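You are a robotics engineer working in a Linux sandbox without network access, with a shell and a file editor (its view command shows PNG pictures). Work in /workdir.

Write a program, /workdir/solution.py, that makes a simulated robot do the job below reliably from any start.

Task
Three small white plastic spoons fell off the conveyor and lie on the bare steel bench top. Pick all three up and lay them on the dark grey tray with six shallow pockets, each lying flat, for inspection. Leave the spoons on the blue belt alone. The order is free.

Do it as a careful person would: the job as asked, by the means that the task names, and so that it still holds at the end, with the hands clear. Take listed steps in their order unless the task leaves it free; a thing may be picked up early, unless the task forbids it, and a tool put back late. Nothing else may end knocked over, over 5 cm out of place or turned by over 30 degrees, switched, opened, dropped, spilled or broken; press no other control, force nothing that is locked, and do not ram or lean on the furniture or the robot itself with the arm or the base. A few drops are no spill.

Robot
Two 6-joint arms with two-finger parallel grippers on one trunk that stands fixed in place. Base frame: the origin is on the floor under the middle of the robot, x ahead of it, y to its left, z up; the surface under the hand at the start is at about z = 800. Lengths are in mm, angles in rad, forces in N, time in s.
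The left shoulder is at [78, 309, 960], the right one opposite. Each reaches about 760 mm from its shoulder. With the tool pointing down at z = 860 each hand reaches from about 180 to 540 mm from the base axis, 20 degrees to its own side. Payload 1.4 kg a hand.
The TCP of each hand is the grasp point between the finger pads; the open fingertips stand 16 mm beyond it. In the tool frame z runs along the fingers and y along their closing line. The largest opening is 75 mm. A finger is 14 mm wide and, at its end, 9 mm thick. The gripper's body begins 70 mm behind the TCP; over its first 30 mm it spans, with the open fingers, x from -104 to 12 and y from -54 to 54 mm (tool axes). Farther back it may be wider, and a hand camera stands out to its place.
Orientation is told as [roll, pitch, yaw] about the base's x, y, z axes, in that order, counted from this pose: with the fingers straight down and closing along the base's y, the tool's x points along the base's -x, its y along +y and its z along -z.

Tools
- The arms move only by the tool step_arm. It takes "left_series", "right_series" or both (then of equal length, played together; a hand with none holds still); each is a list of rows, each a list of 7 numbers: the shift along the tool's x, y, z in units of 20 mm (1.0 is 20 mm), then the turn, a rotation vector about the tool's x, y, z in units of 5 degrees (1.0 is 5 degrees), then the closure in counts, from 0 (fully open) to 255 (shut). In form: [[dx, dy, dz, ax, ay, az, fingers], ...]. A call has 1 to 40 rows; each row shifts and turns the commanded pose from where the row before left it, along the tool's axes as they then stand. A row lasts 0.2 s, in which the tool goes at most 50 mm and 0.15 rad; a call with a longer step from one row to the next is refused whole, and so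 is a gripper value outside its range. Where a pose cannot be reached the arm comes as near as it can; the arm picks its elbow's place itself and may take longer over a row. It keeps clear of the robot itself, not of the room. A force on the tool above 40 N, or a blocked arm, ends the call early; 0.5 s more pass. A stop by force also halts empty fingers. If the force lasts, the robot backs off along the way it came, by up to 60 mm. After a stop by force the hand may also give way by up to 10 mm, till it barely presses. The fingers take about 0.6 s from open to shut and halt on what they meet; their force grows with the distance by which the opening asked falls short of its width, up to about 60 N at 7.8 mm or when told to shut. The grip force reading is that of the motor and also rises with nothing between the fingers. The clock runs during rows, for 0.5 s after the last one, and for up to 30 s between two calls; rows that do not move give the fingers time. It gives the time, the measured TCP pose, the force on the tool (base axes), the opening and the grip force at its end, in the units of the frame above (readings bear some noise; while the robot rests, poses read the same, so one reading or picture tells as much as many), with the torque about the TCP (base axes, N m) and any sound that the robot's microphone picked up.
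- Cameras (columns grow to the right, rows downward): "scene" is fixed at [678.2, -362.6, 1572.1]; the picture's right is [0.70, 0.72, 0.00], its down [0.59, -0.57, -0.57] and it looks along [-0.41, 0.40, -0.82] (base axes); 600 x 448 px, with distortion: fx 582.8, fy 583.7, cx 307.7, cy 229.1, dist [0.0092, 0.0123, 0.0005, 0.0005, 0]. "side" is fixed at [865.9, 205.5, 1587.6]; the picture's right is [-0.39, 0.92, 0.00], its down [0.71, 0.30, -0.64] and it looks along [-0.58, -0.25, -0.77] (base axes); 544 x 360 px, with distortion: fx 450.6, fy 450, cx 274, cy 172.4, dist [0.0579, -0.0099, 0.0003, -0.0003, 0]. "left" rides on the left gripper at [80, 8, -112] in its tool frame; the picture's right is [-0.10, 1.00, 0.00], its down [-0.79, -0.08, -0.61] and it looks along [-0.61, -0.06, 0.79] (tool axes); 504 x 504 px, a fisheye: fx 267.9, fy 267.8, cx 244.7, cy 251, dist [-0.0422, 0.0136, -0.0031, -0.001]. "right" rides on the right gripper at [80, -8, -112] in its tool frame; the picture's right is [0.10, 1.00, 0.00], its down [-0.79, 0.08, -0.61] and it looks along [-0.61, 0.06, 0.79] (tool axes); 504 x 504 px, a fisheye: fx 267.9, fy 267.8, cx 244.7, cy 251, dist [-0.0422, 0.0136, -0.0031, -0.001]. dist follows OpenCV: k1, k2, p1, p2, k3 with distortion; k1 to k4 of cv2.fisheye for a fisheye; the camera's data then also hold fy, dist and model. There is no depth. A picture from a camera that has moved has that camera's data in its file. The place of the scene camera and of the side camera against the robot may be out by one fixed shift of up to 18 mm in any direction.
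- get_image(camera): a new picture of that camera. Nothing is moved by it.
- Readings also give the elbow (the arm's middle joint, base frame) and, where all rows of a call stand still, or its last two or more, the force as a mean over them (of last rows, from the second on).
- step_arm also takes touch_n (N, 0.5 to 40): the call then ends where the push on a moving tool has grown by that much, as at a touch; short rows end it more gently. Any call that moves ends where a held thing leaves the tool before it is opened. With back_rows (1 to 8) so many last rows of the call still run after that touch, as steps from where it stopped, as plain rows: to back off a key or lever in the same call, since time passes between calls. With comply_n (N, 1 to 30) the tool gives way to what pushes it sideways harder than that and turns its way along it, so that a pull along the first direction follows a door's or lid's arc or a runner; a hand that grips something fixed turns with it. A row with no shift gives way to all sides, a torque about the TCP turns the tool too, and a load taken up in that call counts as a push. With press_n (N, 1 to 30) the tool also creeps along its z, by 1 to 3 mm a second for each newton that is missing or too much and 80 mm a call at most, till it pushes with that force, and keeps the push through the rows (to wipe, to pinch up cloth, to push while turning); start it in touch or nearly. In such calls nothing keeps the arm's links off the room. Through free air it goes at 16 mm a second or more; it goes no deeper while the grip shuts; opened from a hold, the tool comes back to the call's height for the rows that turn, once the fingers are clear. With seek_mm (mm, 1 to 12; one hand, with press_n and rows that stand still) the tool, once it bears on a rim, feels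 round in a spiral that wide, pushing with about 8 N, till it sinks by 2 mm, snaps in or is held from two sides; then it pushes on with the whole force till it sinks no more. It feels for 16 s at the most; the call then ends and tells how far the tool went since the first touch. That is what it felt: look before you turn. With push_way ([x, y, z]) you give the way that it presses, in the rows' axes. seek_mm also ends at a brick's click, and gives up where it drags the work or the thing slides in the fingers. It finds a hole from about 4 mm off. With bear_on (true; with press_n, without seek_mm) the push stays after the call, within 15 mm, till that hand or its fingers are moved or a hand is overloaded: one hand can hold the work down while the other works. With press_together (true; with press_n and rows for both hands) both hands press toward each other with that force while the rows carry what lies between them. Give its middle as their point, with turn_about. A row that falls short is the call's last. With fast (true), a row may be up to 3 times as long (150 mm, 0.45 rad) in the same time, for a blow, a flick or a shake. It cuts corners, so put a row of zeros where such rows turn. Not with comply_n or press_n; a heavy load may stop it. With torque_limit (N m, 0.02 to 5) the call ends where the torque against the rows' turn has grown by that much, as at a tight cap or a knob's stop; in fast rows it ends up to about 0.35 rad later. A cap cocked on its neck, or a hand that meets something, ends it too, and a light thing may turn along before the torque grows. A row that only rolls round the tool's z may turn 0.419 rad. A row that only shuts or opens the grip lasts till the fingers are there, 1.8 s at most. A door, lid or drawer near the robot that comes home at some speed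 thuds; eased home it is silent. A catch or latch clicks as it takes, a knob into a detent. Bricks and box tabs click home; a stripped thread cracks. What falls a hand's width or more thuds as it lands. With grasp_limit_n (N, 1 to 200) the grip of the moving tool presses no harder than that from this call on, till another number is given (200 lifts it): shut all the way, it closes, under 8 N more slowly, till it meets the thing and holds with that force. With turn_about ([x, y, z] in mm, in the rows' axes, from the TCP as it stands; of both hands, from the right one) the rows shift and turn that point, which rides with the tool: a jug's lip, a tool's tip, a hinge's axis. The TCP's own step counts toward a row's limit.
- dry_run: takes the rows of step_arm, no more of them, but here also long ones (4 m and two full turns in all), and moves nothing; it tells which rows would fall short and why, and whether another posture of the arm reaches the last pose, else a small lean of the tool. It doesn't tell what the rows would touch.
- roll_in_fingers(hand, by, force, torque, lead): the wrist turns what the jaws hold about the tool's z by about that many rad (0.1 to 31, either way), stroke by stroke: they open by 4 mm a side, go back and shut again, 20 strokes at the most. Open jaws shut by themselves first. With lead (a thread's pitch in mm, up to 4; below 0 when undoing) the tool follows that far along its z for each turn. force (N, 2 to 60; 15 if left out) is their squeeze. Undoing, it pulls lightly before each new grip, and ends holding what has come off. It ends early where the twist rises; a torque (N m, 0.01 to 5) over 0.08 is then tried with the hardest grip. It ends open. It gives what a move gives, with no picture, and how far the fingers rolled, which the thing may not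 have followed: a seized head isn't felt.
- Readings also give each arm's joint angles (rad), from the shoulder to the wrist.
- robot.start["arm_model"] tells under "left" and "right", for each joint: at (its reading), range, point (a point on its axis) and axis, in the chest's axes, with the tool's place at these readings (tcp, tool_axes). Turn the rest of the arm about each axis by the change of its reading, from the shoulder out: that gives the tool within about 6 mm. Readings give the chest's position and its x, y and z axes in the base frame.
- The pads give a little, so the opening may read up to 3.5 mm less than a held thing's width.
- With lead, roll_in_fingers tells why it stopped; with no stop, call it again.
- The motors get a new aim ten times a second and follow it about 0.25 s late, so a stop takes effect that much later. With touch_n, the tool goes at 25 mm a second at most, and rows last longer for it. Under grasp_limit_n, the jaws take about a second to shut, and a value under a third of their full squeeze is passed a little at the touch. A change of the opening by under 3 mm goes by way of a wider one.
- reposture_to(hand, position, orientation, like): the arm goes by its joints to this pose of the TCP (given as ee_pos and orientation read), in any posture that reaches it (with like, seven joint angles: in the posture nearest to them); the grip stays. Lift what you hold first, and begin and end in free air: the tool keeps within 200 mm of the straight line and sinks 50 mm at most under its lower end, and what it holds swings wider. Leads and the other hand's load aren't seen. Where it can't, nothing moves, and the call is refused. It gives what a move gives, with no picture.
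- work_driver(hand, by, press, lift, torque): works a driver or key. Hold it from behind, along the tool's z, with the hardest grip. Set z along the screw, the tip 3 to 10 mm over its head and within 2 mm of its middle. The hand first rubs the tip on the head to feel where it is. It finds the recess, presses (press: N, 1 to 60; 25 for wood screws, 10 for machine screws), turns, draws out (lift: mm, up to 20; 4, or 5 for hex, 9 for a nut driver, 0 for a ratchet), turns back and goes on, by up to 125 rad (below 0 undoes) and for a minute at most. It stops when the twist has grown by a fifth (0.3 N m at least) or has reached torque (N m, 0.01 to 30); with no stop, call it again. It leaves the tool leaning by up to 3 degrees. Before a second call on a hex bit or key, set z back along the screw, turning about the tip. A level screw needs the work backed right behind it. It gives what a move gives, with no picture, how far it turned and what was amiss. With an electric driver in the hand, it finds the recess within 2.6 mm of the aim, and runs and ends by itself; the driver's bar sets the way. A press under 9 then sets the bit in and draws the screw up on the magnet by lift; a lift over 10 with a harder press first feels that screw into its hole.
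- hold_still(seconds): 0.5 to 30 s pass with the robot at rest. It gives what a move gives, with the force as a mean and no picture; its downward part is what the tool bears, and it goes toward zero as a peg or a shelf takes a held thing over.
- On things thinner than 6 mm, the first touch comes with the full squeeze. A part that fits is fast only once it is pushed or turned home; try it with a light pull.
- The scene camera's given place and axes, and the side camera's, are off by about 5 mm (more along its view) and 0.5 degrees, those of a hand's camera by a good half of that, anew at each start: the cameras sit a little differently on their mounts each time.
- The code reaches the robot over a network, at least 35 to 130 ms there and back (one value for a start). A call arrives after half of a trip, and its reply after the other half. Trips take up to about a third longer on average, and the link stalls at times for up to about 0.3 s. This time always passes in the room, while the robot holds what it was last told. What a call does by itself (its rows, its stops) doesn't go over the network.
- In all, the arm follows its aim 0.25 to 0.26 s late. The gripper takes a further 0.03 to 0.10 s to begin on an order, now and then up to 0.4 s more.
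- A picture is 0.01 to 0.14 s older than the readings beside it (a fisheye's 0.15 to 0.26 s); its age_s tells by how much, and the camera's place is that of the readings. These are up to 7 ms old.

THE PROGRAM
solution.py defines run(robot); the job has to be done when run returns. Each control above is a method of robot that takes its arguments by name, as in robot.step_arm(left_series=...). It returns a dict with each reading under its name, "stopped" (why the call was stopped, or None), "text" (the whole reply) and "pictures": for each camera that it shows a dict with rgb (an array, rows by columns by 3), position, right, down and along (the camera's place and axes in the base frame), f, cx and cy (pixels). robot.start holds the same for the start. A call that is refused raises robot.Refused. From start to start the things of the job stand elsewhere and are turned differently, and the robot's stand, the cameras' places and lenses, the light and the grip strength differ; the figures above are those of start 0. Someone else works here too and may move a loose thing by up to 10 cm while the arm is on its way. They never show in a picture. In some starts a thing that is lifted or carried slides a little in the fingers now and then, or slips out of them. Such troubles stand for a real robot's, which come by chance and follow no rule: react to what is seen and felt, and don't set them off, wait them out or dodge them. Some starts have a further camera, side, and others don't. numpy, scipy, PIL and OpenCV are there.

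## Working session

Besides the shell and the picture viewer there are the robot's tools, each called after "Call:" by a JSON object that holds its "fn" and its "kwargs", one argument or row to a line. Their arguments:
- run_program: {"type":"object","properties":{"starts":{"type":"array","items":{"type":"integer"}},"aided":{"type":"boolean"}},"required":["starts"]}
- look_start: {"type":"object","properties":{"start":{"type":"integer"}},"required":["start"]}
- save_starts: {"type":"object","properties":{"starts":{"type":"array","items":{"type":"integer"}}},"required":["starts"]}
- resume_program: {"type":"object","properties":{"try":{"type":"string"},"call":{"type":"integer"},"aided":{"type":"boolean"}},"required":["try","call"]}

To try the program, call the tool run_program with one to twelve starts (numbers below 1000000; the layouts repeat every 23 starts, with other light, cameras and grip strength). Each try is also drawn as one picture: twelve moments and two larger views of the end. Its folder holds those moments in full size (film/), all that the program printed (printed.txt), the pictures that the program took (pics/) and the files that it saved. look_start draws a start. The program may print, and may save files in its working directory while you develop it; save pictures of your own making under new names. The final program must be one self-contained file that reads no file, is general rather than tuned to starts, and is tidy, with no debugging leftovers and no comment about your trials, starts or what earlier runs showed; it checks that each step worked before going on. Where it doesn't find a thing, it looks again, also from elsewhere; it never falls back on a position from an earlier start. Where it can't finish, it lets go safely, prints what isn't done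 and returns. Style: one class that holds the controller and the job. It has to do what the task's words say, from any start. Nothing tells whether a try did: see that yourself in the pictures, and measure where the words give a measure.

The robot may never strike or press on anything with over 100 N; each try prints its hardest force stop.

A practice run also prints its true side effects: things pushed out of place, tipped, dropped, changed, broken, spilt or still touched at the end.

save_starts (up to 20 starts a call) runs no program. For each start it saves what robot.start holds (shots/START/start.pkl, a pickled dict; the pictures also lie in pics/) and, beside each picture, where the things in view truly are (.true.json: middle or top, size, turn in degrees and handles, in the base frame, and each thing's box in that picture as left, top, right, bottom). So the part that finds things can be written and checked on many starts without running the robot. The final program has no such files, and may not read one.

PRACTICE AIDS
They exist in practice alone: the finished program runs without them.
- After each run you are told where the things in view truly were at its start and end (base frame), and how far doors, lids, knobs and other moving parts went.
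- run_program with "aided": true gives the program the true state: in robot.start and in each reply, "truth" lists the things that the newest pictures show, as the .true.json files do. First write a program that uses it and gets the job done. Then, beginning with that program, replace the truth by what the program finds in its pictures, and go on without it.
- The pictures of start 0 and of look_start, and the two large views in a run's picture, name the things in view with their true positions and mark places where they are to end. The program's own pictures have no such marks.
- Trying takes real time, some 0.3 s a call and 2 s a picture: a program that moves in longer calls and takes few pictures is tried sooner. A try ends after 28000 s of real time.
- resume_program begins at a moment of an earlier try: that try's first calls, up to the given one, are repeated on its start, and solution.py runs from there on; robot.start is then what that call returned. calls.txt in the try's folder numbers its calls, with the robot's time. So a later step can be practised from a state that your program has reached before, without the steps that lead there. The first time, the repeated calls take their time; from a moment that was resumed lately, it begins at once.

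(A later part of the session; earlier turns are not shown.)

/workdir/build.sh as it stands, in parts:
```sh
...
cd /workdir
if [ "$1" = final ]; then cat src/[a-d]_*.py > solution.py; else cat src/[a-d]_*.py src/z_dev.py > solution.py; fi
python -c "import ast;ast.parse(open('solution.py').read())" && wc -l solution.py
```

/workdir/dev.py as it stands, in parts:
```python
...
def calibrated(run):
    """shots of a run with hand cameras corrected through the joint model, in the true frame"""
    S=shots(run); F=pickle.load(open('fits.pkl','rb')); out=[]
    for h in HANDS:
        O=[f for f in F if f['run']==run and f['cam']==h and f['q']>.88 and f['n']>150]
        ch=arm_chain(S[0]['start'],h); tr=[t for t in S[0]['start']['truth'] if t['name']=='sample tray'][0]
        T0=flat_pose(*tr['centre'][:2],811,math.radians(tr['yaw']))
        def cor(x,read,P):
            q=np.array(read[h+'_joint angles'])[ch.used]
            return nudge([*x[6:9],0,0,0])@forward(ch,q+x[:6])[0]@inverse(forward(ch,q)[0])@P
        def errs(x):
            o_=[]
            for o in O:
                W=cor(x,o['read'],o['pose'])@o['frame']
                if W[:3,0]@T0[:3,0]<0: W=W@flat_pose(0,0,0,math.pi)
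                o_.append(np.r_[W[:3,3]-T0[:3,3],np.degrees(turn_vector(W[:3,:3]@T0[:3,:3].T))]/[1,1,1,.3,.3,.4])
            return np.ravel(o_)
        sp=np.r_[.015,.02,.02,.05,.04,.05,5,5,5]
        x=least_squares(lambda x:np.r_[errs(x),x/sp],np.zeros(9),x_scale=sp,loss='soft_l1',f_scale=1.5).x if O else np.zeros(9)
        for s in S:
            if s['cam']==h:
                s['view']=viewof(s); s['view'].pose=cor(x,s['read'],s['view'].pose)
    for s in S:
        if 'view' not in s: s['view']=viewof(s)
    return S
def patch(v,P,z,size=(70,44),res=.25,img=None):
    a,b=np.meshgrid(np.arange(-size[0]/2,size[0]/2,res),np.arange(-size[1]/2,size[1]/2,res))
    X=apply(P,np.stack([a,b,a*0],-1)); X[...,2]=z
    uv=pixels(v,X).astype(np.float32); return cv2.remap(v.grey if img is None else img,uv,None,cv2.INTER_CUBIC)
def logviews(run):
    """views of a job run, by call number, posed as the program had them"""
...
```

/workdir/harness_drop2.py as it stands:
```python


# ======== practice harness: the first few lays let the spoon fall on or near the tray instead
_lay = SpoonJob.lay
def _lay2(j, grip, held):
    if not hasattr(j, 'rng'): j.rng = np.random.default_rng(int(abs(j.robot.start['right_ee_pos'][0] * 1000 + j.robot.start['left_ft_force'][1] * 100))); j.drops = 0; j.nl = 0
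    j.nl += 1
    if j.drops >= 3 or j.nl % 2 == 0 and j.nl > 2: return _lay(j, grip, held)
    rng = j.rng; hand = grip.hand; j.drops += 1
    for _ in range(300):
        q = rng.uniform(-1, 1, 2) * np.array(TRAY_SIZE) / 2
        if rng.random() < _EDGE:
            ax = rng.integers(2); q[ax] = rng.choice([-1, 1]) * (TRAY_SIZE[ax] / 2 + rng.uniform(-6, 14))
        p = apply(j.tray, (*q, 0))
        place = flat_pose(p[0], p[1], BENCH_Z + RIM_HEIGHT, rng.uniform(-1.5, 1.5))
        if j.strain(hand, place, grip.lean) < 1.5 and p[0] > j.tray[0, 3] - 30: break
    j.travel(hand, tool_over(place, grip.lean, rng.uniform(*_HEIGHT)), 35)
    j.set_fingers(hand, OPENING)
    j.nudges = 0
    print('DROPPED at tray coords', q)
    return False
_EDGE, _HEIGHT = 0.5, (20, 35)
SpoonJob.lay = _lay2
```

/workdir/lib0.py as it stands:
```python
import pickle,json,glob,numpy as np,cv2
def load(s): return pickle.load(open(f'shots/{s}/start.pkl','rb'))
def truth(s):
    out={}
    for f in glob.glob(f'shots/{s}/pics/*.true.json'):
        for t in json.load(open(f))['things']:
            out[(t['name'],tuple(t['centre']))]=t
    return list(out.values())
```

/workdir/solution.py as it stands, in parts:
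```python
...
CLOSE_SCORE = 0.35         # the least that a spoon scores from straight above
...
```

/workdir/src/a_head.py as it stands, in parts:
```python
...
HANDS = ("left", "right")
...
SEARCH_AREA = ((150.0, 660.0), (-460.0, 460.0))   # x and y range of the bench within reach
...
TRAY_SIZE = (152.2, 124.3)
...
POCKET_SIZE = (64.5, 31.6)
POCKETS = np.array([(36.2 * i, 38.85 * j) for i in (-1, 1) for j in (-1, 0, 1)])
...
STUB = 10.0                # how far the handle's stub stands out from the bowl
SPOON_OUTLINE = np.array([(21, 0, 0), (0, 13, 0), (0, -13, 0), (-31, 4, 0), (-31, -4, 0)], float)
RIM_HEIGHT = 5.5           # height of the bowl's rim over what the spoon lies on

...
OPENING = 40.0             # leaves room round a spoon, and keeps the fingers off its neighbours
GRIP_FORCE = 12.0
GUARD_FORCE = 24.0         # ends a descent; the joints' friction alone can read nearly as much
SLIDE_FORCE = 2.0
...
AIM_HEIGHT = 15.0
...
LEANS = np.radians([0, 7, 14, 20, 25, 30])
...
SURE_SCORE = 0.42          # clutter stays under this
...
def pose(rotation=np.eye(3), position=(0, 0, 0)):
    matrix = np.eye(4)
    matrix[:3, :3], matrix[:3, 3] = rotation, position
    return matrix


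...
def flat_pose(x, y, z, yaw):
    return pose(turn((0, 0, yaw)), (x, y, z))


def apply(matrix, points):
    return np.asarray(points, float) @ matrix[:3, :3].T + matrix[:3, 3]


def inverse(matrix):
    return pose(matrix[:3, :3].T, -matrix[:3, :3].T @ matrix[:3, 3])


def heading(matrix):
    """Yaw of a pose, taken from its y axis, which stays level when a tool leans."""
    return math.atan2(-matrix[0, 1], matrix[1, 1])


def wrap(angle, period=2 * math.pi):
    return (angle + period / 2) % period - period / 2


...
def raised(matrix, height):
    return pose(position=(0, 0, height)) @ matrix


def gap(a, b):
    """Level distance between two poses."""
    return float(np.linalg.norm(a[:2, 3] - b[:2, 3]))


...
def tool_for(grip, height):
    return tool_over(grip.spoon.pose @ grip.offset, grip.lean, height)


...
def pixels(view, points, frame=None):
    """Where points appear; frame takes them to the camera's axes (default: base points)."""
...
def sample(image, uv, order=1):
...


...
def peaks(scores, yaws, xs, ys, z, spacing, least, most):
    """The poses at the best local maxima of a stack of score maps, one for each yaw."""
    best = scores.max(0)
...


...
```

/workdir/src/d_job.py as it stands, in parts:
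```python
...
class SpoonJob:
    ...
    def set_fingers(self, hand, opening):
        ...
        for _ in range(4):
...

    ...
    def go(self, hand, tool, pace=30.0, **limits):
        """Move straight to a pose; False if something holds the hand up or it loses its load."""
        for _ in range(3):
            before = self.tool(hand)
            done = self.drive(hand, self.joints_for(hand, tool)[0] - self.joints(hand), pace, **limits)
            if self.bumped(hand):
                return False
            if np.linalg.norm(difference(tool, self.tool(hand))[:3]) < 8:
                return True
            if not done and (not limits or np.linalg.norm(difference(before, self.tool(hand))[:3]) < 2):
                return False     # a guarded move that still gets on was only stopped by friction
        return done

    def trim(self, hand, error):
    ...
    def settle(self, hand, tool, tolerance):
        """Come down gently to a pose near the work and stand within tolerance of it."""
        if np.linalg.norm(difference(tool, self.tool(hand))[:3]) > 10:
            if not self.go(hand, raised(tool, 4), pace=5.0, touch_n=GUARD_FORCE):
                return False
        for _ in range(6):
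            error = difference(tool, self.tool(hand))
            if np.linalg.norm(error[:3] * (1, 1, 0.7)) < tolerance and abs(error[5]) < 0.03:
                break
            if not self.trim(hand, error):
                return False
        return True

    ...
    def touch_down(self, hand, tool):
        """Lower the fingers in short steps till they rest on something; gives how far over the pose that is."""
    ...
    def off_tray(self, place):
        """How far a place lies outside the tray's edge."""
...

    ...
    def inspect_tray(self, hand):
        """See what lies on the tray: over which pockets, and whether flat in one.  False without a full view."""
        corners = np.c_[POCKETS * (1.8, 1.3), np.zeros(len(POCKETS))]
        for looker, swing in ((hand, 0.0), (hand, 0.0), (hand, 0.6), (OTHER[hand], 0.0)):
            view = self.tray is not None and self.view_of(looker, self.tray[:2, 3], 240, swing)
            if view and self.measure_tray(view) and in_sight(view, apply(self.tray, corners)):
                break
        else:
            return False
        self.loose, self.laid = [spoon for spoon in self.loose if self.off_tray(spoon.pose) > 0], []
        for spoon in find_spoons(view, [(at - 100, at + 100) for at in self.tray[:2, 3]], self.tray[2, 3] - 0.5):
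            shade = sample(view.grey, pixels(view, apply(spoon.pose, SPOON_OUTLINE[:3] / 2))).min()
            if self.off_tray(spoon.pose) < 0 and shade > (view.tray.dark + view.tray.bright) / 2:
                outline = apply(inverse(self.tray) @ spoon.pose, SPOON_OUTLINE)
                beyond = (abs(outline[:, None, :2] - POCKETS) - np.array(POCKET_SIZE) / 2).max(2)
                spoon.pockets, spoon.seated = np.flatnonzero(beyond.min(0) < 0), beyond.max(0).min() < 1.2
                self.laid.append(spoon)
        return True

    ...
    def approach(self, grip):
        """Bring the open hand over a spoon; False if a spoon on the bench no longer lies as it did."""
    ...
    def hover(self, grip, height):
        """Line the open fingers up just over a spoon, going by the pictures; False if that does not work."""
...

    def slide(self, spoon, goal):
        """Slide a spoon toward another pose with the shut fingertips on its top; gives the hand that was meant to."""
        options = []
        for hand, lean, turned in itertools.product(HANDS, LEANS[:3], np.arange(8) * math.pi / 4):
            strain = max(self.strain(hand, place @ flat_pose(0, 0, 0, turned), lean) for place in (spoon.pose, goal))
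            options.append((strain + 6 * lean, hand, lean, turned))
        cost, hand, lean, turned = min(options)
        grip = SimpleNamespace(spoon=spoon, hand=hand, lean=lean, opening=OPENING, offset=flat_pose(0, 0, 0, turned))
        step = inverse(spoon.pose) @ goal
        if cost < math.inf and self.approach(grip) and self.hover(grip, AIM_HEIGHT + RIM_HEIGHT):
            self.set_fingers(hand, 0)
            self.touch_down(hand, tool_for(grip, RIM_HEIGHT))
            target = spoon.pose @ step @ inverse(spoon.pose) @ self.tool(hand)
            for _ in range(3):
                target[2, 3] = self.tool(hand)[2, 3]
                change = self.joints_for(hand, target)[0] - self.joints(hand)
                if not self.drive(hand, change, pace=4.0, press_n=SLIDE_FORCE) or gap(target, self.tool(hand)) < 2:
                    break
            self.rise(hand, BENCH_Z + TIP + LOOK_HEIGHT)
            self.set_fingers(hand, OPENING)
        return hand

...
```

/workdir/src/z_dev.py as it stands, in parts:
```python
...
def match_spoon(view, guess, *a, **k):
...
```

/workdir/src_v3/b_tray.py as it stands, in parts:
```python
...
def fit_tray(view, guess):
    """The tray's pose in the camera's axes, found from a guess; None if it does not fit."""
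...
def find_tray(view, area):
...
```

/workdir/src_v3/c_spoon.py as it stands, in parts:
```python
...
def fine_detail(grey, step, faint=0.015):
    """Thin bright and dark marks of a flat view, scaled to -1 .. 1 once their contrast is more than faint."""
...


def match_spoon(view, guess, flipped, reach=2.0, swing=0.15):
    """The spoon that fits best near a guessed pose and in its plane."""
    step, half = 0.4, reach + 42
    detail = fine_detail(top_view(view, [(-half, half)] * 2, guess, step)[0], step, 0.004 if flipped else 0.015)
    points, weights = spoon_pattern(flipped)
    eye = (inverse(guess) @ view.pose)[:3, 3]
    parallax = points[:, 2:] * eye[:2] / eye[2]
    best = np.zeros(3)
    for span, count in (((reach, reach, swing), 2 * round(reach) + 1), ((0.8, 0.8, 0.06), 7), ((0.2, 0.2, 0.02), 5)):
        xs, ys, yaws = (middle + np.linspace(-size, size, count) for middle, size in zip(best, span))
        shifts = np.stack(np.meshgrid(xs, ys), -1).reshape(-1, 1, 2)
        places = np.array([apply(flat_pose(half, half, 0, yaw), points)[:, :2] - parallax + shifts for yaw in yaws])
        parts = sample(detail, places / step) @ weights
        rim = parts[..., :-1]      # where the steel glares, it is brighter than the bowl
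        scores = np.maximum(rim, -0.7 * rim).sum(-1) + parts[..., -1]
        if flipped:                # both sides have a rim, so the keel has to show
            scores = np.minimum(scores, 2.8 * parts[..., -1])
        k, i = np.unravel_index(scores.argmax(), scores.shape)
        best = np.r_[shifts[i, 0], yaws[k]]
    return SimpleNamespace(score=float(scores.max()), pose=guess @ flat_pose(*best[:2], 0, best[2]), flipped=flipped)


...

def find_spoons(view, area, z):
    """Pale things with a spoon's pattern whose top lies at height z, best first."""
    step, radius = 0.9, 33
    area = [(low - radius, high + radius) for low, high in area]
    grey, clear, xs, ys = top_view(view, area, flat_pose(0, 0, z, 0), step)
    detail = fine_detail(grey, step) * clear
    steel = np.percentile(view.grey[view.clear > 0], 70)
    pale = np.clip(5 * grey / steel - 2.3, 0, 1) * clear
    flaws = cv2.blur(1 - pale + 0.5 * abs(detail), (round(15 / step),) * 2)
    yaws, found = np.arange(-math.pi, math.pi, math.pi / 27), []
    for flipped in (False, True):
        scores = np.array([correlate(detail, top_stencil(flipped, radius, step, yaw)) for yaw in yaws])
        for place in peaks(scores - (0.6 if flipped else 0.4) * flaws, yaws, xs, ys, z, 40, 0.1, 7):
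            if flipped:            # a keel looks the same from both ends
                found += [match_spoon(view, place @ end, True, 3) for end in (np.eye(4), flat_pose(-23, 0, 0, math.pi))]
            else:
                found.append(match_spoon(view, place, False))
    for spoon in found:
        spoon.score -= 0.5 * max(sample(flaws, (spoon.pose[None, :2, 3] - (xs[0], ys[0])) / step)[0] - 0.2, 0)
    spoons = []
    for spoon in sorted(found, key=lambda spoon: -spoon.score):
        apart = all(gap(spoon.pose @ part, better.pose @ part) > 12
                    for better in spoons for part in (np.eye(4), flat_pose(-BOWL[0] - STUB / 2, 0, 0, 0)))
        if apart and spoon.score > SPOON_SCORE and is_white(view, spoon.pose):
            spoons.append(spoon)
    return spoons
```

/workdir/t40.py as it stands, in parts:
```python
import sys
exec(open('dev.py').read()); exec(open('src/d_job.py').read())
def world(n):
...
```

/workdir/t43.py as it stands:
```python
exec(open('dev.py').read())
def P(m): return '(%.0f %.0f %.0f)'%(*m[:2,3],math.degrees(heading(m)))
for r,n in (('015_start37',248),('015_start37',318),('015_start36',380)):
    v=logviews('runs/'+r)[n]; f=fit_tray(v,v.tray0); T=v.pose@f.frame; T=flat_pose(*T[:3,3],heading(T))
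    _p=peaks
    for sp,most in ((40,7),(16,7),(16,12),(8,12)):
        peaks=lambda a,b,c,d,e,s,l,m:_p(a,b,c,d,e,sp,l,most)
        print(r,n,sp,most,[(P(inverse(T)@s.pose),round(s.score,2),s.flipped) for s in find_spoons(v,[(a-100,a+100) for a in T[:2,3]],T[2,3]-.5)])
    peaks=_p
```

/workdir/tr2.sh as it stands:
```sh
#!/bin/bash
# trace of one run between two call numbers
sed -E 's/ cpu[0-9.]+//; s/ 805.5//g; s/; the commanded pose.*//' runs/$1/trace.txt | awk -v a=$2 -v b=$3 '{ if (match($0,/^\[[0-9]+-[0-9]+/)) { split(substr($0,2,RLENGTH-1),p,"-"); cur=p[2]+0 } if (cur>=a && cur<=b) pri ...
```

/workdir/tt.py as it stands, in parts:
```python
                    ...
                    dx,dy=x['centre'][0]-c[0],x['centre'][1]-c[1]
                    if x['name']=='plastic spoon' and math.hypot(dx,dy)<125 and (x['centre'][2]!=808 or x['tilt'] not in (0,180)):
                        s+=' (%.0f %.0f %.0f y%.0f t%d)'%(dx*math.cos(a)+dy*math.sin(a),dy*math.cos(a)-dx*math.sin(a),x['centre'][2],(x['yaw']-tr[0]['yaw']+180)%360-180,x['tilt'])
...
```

```bash
cd /workdir && python - <<'EOF'
import pickle,glob,numpy as np
np.set_printoptions(precision=2,suppress=True,linewidth=200)
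for r in sorted(glob.glob('runs/015*')):
    L=pickle.load(open(r+'/log.pkl','rb'))
    for t,o in L:
        if t=='drive' and abs(o['got']-o['change']).max()>.05: print(r[-7:],o['n'],o['hand'],o['done'],'q',o['q'],'want',o['change'],'got',o['got'],o['t0'][:3,3].round(),o['t1'][:3,3].round())
EOF
./tr2.sh 015_start33 95 112
```

```text
start33 126 left True q [0.67 0.7  1.46 1.01 1.57 0.24] want [ 0.05 -0.05  0.09 -0.04 -0.01 -0.43] got [ 0.05 -0.07  0.1  -0.09 -0.01 -0.43] [353.  46. 837.] [348.  47. 837.]
start33 249 right True q [0.87 1.04 0.78 1.32 1.6  1.39] want [ 0.    0.01 -0.11  0.1   0.   -0.  ] got [ 0.   -0.   -0.05  0.07  0.    0.  ] [356.  97. 847.] [352.  94. 859.]
start33 253 right True q [0.87 1.07 0.53 1.52 1.59 1.39] want [ 0.08 -0.43  0.5  -0.4  -0.01 -1.36] got [ 0.01 -0.   -0.    0.    0.01 -0.04] [356. 100. 897.] [355.  99. 898.]
start36 63 left False q [-0.12  0.05  2.46  0.48  1.58  1.33] want [-0.   -0.09 -0.07  0.16  0.    0.  ] got [-0.   -0.07 -0.04  0.08  0.    0.  ] [293. 293. 817.] [297. 294. 839.]
start36 158 left True q [0.77 0.74 1.38 0.89 1.6  0.41] want [-0.   -0.04 -0.09  0.13 -0.   -0.  ] got [-0.   -0.04 -0.05  0.07  0.    0.  ] [349.  17. 833.] [350.  17. 858.]
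start42 208 right True q [ 0.77  0.87  1.19  1.03  1.54 -0.12] want [-0.04 -0.12  0.22 -0.1  -0.   -0.04] got [-0.03 -0.13  0.23 -0.18 -0.02 -0.03] [375. -11. 822.] [373. -26. 822.]
start42 222 left True q [-0.14 -0.13  1.92  1.38  1.57 -0.15] want [ 0.9   1.15 -1.17  0.02 -0.    0.96] got [ 0.9   1.17 -1.22  0.06 -0.01  0.96] [248. 331. 987.] [369. -50. 877.]
[96-98 t164] set_fingers right 0 -> 25.0 f 12.8 at (346.2 -236.7 815.1 86)
[78-98 t164] pick [0.9 0.  9.9]
   STOP 100 stopped in row 10 (right hand): the held thing left the tool
[100-101 t169] set_fingers right 40.0 -> 39.5 f 0.1 at (360.2 35.9 842.0 29)
DROPPED at tray coords [12.65 17.56]
[102-103 t172] set_fingers right 40.0 -> 39.5 f 0.1 at (359.7 36.5 871.4 29)
[110-110 t181] measure_tray right q0.99 n259 d232 (371.8 55.7 811.0 171) tilt [ 0.1 -0.2]
[107-110 t181] inspect_tray True laid [4 5](18.1 5.9 -0.5 -152)FASKEW0.87 | (365.8 -74.7 88)0.80/0 (368.4 121.3 -132)0.60/0 (285.4 19.0 -98)0.31/0F (1
```

```bash
cd /workdir && python - <<'EOF'
import pickle,glob,numpy as np
np.set_printoptions(precision=2,suppress=True,linewidth=200)
L=pickle.load(open('runs/015_start33/log.pkl','rb'))
for t,o in L:
    if t=='drive' and 247<o['n']<258: print(o['n'],o['hand'],o['done'],'q',o['q'],'want',o['change'],'got',o['got'],o['t1'][:3,3].round())
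print(L[0][1]['arm_model']['right']['range'])
EOF
sed -n '252,256p' runs/015_start33/calls.txt | cut -c1-400
```

```text
249 right True q [0.87 1.04 0.78 1.32 1.6  1.39] want [ 0.    0.01 -0.11  0.1   0.   -0.  ] got [ 0.   -0.   -0.05  0.07  0.    0.  ] [352.  94. 859.]
250 right True q [0.87 1.04 0.73 1.39 1.6  1.39] want [-0.    0.01 -0.06  0.03  0.   -0.  ] got [-0.    0.   -0.07  0.04 -0.    0.  ] [356.  98. 876.]
252 right True q [0.87 1.04 0.66 1.43 1.59 1.39] want [ 0.    0.04 -0.14  0.11  0.   -0.  ] got [ 0.    0.02 -0.12  0.09  0.    0.  ] [356. 100. 897.]
253 right True q [0.87 1.07 0.53 1.52 1.59 1.39] want [ 0.08 -0.43  0.5  -0.4  -0.01 -1.36] got [ 0.01 -0.   -0.    0.    0.01 -0.04] [355.  99. 898.]
254 right True q [0.88 1.07 0.53 1.52 1.6  1.35] want [ 0.08 -0.43  0.51 -0.4  -0.02 -1.32] got [ 0.07 -0.42  0.5  -0.4  -0.01 -1.32] [341.  75. 959.]
[[-2.58309, 3.01942], [-1.53589, 2.05949], [0.0, 0.0], [0.03491, 3.05433], [-1.53589, 1.53589], [0.03491, 3.10669], [-2.05949, 2.05949]]
252 359.9 s step_arm
253 360.7 s step_arm
254 364.1 s step_arm
255 365.1 s hold_still
256 366.2 s hold_still
```

```bash
cd /workdir && cat > ed.py <<'EOF'
class Ed:
    def __init__(s,p): s.p=p; s.s=open(p).read()
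    def rep(s,a,b,cnt=1):
        assert s.s.count(a)==cnt,(s.s.count(a),a); s.s=s.s.replace(a,b); s.save()
    def between(s,a,b,new):
        i=s.s.index(a); j=s.s.index(b,i); s.s=s.s[:i]+new+s.s[j:]; s.save()
    def save(s): open(s.p,'w').write(s.s)
A,B,C,D,Z=(Ed('src/'+n) for n in ('a_head.py','b_tray.py','c_spoon.py','d_job.py','z_dev.py'))
EOF
python - <<'EOF'
from ed import *
D.rep('''        """Move straight to a pose; False if something holds the hand up or it loses its load."""
        for _ in range(3):''','''        """Move straight to a pose; False if something holds the hand up or it loses its load."""
        for _ in range(6):''')
D.rep('''                return False     # a guarded move that still gets on was only stopped by friction
        return done
''','''                return False     # a guarded move that still gets on was only stopped by friction
        return False
''')
D.rep("raised(tool, 4), pace=5.0","raised(tool, 6), pace=5.0")
D.between('''        for spoon in find_spoons(view, [(at - 100''','''                outline = apply(inverse(self.tray)''','''        area = [(at - 100, at + 100) for at in self.tray[:2, 3]]
        for spoon in find_spoons(view, area, self.tray[2, 3] - 0.5, spacing=16):
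            shade = np.median(sample(view.grey, pixels(view, apply(spoon.pose, SPOON_OUTLINE[:3] / 2))))
            pale = shade > (view.tray.dark + view.tray.bright) / 2
            if pale and spoon.score > SURE_SCORE and self.off_tray(spoon.pose) < 0:
''')
C.rep('def find_spoons(view, area, z):','def find_spoons(view, area, z, spacing=40):')
C.between('''        for place in peaks(scores - (0.6''','''    for spoon in found:''','''        reverse = flat_pose(-23 if flipped else 0, 0, 0, math.pi)    # a rim or a keel looks alike from both ends
        for place in peaks(scores - (0.6 if flipped else 0.4) * flaws, yaws, xs, ys, z, spacing, 0.1, 7):
            found += [match_spoon(view, end, flipped, 3 if flipped else 2) for end in (place, place @ reverse)]
''')
D.between('''    def slide(self, spoon, goal):''','''            self.touch_down(hand, tool_for(grip, RIM_HEIGHT))''','''    def slide(self, spoon, goal):
        """Slide a spoon toward another pose with both fingertips on its top; gives the hand that was meant to."""
        options = []
        for hand, lean, turned in itertools.product(HANDS, LEANS[:3], (-math.pi / 2, math.pi / 2)):
            strain = max(self.strain(hand, place @ flat_pose(0, 0, 0, turned), lean) for place in (spoon.pose, goal))
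            options.append((strain + 6 * lean, hand, lean, turned))
        cost, hand, lean, turned = min(options)
        offset, step = flat_pose(-STUB / 2, 0, 0, turned), inverse(spoon.pose) @ goal
        grip = SimpleNamespace(spoon=spoon, hand=hand, lean=lean, opening=OPENING, offset=offset)
        if cost < math.inf and self.approach(grip) and self.hover(grip, AIM_HEIGHT + RIM_HEIGHT):
            self.set_fingers(hand, SLIDE_OPENING)
''')
A.rep('''GRIP_FORCE = 12.0
''','''SLIDE_OPENING = 18.0       # sets one fingertip on each half of a spoon
GRIP_FORCE = 12.0
''')
EOF
python t43.py 2>&1 | grep " 16 7" ; cat t35.py | head -40
```

```text
015_start37 248 16 7 [('(-29 -41 2)', 0.65, False), ('(-26 0 20)', np.float32(0.61), False), ('(-26 -14 -148)', 0.59, False), ('(8 78 -151)', 0.35, False)]
015_start37 318 16 7 [('(-29 -41 2)', 0.68, False), ('(-26 0 20)', np.float32(0.61), False), ('(-26 -14 -147)', 0.61, False), ('(10 77 -155)', 0.33, False), ('(80 -23 91)', 0.32, True)]
015_start36 380 16 7 [('(-40 40 173)', 0.74, False), ('(-42 -40 14)', 0.53, False), ('(40 67 -178)', 0.3, True)]
exec(open('dev.py').read())
from multiprocessing import Pool
S=pickle.load(open('r38.pkl','rb'))[0]
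def job(i):
    v=S[i]; t=v.tooltrue[:2,3]
    area=[(max(lo,a-170),min(hi,a+170)) for (lo,hi),a in zip(((150,620),(-460,460)),t)]
    t0=time.process_time(); F=[(f.score,f.pose,f.flipped) for f in find_spoons(v,area,805.5)]; return F,area,time.process_time()-t0
if __name__=='__main__':
    cv2.setNumThreads(1)
    with Pool(2) as p: R=p.map(job,range(len(S)))
    pickle.dump(R,open('r35.pkl','wb')); print('cpu',np.mean([r[2] for r in R]))
```

```bash
cd /workdir && cat > t44.py <<'EOF'
exec(open('dev.py').read())
def P(m): return '(%.0f %.0f %.0f)'%(*m[:2,3],math.degrees(heading(m)))
v=logviews('runs/015_start36')[380]; f=fit_tray(v,v.tray0); T=v.pose@f.frame; T=flat_pose(*T[:3,3],heading(T))
print([(x['centre'],x['yaw']) for x in v.truth if x['name'] in('plastic spoon','sample tray')], P(T))
for a in range(-180,180,15):
    m=match_spoon(v,T@flat_pose(-40,-40,-.5,math.radians(a)),False,4,.15); 
    if m.score>.4: print(a,P(inverse(T)@m.pose),round(m.score,2))
im=patch(v,T@flat_pose(-36,0,0,0),T[2,3]-.5,(100,130),.25)
cv2.imwrite('v/a.png',np.hstack([np.clip(im,0,255),128+120*fine_detail(np.maximum(im,0),.25)]))
EOF
python t44.py
```

```text
[([310.0, 293.0, 803.0], -87.0), ([342.0, 67.0, 805.0], 157.0), ([359.0, 17.0, 808.0], -29.0), ([391.0, 90.0, 808.0], -23.0), ([767.0, -59.0, 903.0], -125.0)] (327 74 158)
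-180 (-42 -42 178) 0.47
-165 (-43 -40 -167) 0.46
-15 (-42 -42 -9) 0.46
0 (-42 -40 12) 0.53
15 (-42 -40 15) 0.53
165 (-41 -40 176) 0.49[ WARN:0@2.283] global loadsave.cpp:1063 imwrite_ Unsupported depth image for selected encoder is fallbacked to CV_8U.
```

View /workdir/v/a.png

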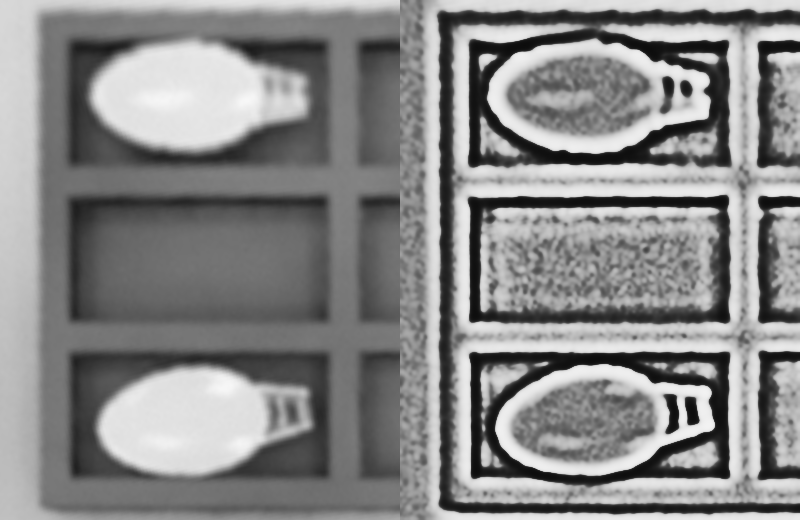

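```bash
cd /workdir && python - <<'EOF'
from ed import *
C.between('''    for spoon in found:
''','''    spoons = []''','''    shades = cv2.blur(grey, (round(6 / step),) * 2) + 1
    for spoon in found:
        cells = (apply(spoon.pose, SPOON_PARTS)[:, :2] - (xs[0], ys[0])) / step
        bowl, stub = sample(shades, cells)
        spoon.score -= 0.5 * max(sample(flaws, cells)[0] - 0.2, 0) + max(0.7 - stub / max(bowl, 1), 0)
''')
C.between('''        apart = all(gap(''','''        if apart and''','''        apart = all((np.linalg.norm(apply(spoon.pose - better.pose, SPOON_PARTS), axis=1) > 12).all()
                    for better in spoons)
''')
A.rep('''RIM_HEIGHT = 5.5 ''','''SPOON_PARTS = np.array([(0, 0, 0), (-26, 0, 0)], float)     # the middle of the bowl and of the stub
RIM_HEIGHT = 5.5 ''')
EOF
python t43.py 2>&1 | grep " 16 7"; cp r35.pkl r35_old.pkl; python t36.py | tail -12 | cut -c1-220; time python t35.py;  python t36.py | tail -12 | cut -c1-220
```

```text
015_start37 248 16 7 [('(-26 0 20)', np.float32(0.61), False), ('(-29 -41 2)', np.float32(0.57), False), ('(-26 -14 -148)', np.float32(0.5), False)]
015_start37 318 16 7 [('(-26 0 20)', np.float32(0.61), False), ('(-29 -41 2)', np.float32(0.61), False), ('(-26 -14 -147)', np.float32(0.57), False), ('(80 -23 91)', 0.32, True)]
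015_start36 380 16 7 [('(-40 40 173)', np.float32(0.61), False), ('(-43 -40 -170)', np.float32(0.42), False)]
   0.40 side 1 yaw 0 gap 2.7 d 144 start22 220
   0.40 side 1 yaw 5 gap 8.4 d 239 _start2 299
   0.40 side 1 yaw 5 gap 11.5 d 169 _start2 106
   0.40 side 1 yaw 0 gap 3.1 d 267 start22 145
   0.41 side 0 yaw 177 gap 9.2 d 278 _start2 246
   0.42 side 1 yaw 2 gap 1.0 d 263 _start2 113
   0.34 side 0 yaw 4 gap 5.8 d 281 start18 163
   0.37 side 0 yaw 174 gap 5.2 d 227 _start2 182
   0.39 side 0 yaw 2 gap 1.3 d 221 _start2 204
   0.41 side 0 yaw 177 gap 9.2 d 278 _start2 246
false 57 41
[(np.float32(0.4), True, array([ 599., -123.]), 'start19', 44), (np.float32(0.4), True, array([ 246., -103.]), 'start21', 154), (np.float32(0.39), True, array([ 598., -103.]), 'start19', 76), (np.float32(0.37), True, arr
cpu 3.6918275378240004
   0.40 side 1 yaw 0 gap 2.7 d 144 start22 220
   0.40 side 1 yaw 5 gap 8.4 d 239 _start2 299
   0.40 side 1 yaw 5 gap 11.5 d 169 _start2 106
   0.40 side 1 yaw 10 gap 7.3 d 278 _start2 246
   0.40 side 1 yaw 0 gap 3.1 d 267 start22 145
   0.42 side 1 yaw 2 gap 1.0 d 263 _start2 113
   0.42 side 1 yaw 1 gap 1.0 d 282 start18 74
   0.34 side 0 yaw 4 gap 5.8 d 281 start18 163
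   0.43 side 0 yaw 2 gap 4.9 d 227 _start2 182
   0.39 side 0 yaw 2 gap 1.3 d 221 _start2 204
false 49 41
[(np.float32(0.4), True, array([ 599., -123.]), 'start19', 44), (np.float32(0.4), True, array([ 246., -103.]), 'start21', 154), (np.float32(0.39), True, array([ 598., -103.]), 'start19', 76), (np.float32(0.37), True, arr
real	3m58.845s
user	7m25.624s
sys	0m17.303s
```

```bash
cd /workdir && cat > t45.py <<'EOF'
exec(open('dev.py').read())
def P(m): return '(%.0f %.0f %.0f)'%(*m[:2,3],math.degrees(heading(m)))
v=logviews('runs/015_start36')[380]; f=fit_tray(v,v.tray0); T=v.pose@f.frame; T=flat_pose(*T[:3,3],heading(T))
for s in find_spoons(v,[(a-100,a+100) for a in T[:2,3]],T[2,3]-.5,16):
    print(P(inverse(T)@s.pose),s.score,match_spoon(v,s.pose,s.flipped).score,sample(v.grey,pixels(v,apply(s.pose,[(x,0,0) for x in range(-36,25,3)]))).round())
EOF
python t45.py; sed -n '/^def find_spoons/,$p' src/c_spoon.py
```

```text
(-40 40 173) 0.6117958 0.7325015286619434 [ 61.  57. 168.  82. 130. 187. 223. 223. 222. 225. 224. 223. 224. 225.
 225. 225. 227. 226. 226. 185.  56.]
(-43 -40 -170) 0.41903615 0.4650436776416923 [ 79.  78. 110. 162. 194. 228. 232. 232. 230. 230. 231. 237. 241. 243.
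 239. 231. 225. 225. 228. 130.  55.]
def find_spoons(view, area, z, spacing=40):
    """Pale things with a spoon's pattern whose top lies at height z, best first."""
    step, radius = 0.9, 33
    area = [(low - radius, high + radius) for low, high in area]
    grey, clear, xs, ys = top_view(view, area, flat_pose(0, 0, z, 0), step)
    detail = fine_detail(grey, step) * clear
    steel = np.percentile(view.grey[view.clear > 0], 70)
    pale = np.clip(5 * grey / steel - 2.3, 0, 1) * clear
    flaws = cv2.blur(1 - pale + 0.5 * abs(detail), (round(15 / step),) * 2)
    yaws, found = np.arange(-math.pi, math.pi, math.pi / 27), []
    for flipped in (False, True):
        scores = np.array([correlate(detail, top_stencil(flipped, radius, step, yaw)) for yaw in yaws])
        reverse = flat_pose(-23 if flipped else 0, 0, 0, math.pi)    # a rim or a keel looks alike from both ends
        for place in peaks(scores - (0.6 if flipped else 0.4) * flaws, yaws, xs, ys, z, spacing, 0.1, 7):
            found += [match_spoon(view, end, flipped, 3 if flipped else 2) for end in (place, place @ reverse)]
    shades = cv2.blur(grey, (round(6 / step),) * 2) + 1
    for spoon in found:
        cells = (apply(spoon.pose, SPOON_PARTS)[:, :2] - (xs[0], ys[0])) / step
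        bowl, stub = sample(shades, cells)
        spoon.score -= 0.5 * max(sample(flaws, cells)[0] - 0.2, 0) + max(0.7 - stub / max(bowl, 1), 0)
    spoons = []
    for spoon in sorted(found, key=lambda spoon: -spoon.score):
        apart = all((np.linalg.norm(apply(spoon.pose - better.pose, SPOON_PARTS), axis=1) > 12).all()
                    for better in spoons)
        if apart and spoon.score > SPOON_SCORE and is_white(view, spoon.pose):
            spoons.append(spoon)
    return spoons
```

```bash
cd /workdir && python - <<'EOF'
from ed import *
C.between('''    shades = cv2.blur(grey, (round''','''    spoons = []''','''    for spoon in found:
        flaw = sample(flaws, (spoon.pose[None, :2, 3] - (xs[0], ys[0])) / step)[0]
        shades = sample(view.grey, pixels(view, apply(spoon.pose, [(x, 0, 0) for x in range(-30, 10)]))) + 1
        spoon.score -= 0.5 * max(flaw - 0.2, 0) + max(0.7 - shades[:7].max() / np.median(shades[15:]), 0)
''')
C.rep("reach=2.0, swing=0.15","reach=2.0, swing=0.25")
EOF
cat > t46.py <<'EOF'
exec(open('dev.py').read())
import re
from multiprocessing import Pool
def job(r):
    ns=[int(m[1]) for m in re.finditer(r'\[\d+-(\d+)[^\n]*inspect_tray True',open(r+'/trace.txt').read())]
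    V=logviews(r); out=[]
    for n in ns:
        v=V[n]
        if not v.truth or v.tray0 is None: continue
        f=fit_tray(v,v.tray0) or find_tray(v,SEARCH_AREA); T=v.pose@f.frame; T=flat_pose(*T[:3,3],heading(T))
        tr=[x for x in v.truth if x['name']=='sample tray'][0]; TT=flat_pose(*tr['centre'][:2],811,math.radians(tr['yaw']))
        if T[:3,0]@TT[:3,0]<0: TT=TT@flat_pose(0,0,0,math.pi)
        true=[(inverse(TT)@flat_pose(*x['centre'],math.radians(x['yaw']))@flat_pose(5,0,0,0),x) for x in v.truth if x['name']=='plastic spoon']
        true=[(p,x) for p,x in true if (abs(p[:2,3])<np.array(TRAY_SIZE)/2).all()]
        used=set()
        for s in find_spoons(v,[(a-100,a+100) for a in T[:2,3]],T[2,3]-.5,16):
            p=inverse(T)@s.pose
            shade=np.median(sample(v.grey,pixels(v,apply(s.pose,SPOON_OUTLINE[:3]/2))))
            if (abs(p[:2,3])>np.array(TRAY_SIZE)/2).any() or shade<(f.dark+f.bright)/2: continue
            outline=apply(p,SPOON_OUTLINE); beyond=(abs(outline[:,None,:2]-POCKETS)-np.array(POCKET_SIZE)/2).max(2).max(0).min()
            m=[i for i,(q,x) in enumerate(true) if gap(p,q)<13 and i not in used]
            if m:
                i=min(m,key=lambda i:gap(p,true[i][0])); used.add(i); q,x=true[i]
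                out.append(('T',r[5:],n,float(s.score),gap(p,q),math.degrees(wrap(heading(p)-heading(q))),s.flipped!=(x['tilt']>90),beyond,x['centre'][2],min(x['tilt'],180-x['tilt'])))
            else: out.append(('F',r[5:],n,float(s.score)))
        out+=[('M',r[5:],n,x['centre'],x['tilt']) for i,(q,x) in enumerate(true) if i not in used]
    return out
if __name__=='__main__':
    cv2.setNumThreads(1)
    with Pool(2) as p: R=sum(p.map(job,sorted(sum((glob.glob('runs/'+a) for a in sys.argv[1:]),[])),1),[])
    T=[r for r in R if r[0]=='T']; f=lambda r:tuple(round(float(x),2) if isinstance(x,float) else x for x in r)
    print(len(T),'scores',np.percentile([r[3] for r in T],[0,2,10,50]).round(2),'gap',np.percentile([r[4] for r in T],[50,95,100]).round(1))
    for r in R:
        if r[0]!='T' or r[3]<.48 or abs(r[5])>8 or r[6] or (r[7]<1.2)!=(r[8]==808 and r[9]<3): print(f(r))
EOF
time python t46.py '014*' '015*' '010*'
```

```text
180 scores [0.47 0.57 0.62 0.77] gap [0.9 2.9 5.3]
('T', '015_start36', 380, 0.47, 1.76, -2.68, False, 0.2, 808.0, 0)
real	2m20.842s
user	4m23.040s
sys	0m5.779s
```

```bash
cd /workdir && python - <<'EOF'
from ed import *
D.rep("if pale and spoon.score > SURE_SCORE and","if pale and spoon.score > CLOSE_SCORE and")
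EOF
sed -i 's/_EDGE, _HEIGHT = 0.5, (20, 35)/_EDGE, _HEIGHT = 0.25, (20, 35)/' harness_drop2.py; sed -i 's/^    j.set_fingers(hand, OPENING)$/    if not j.holding(hand): return False\n    j.set_fingers(hand, OPENING)/' harness_drop2.py;  cat src/[a-d]_*.py src/z_dev.py harness_drop2.py > solution.py
```

```text
(no output)
```

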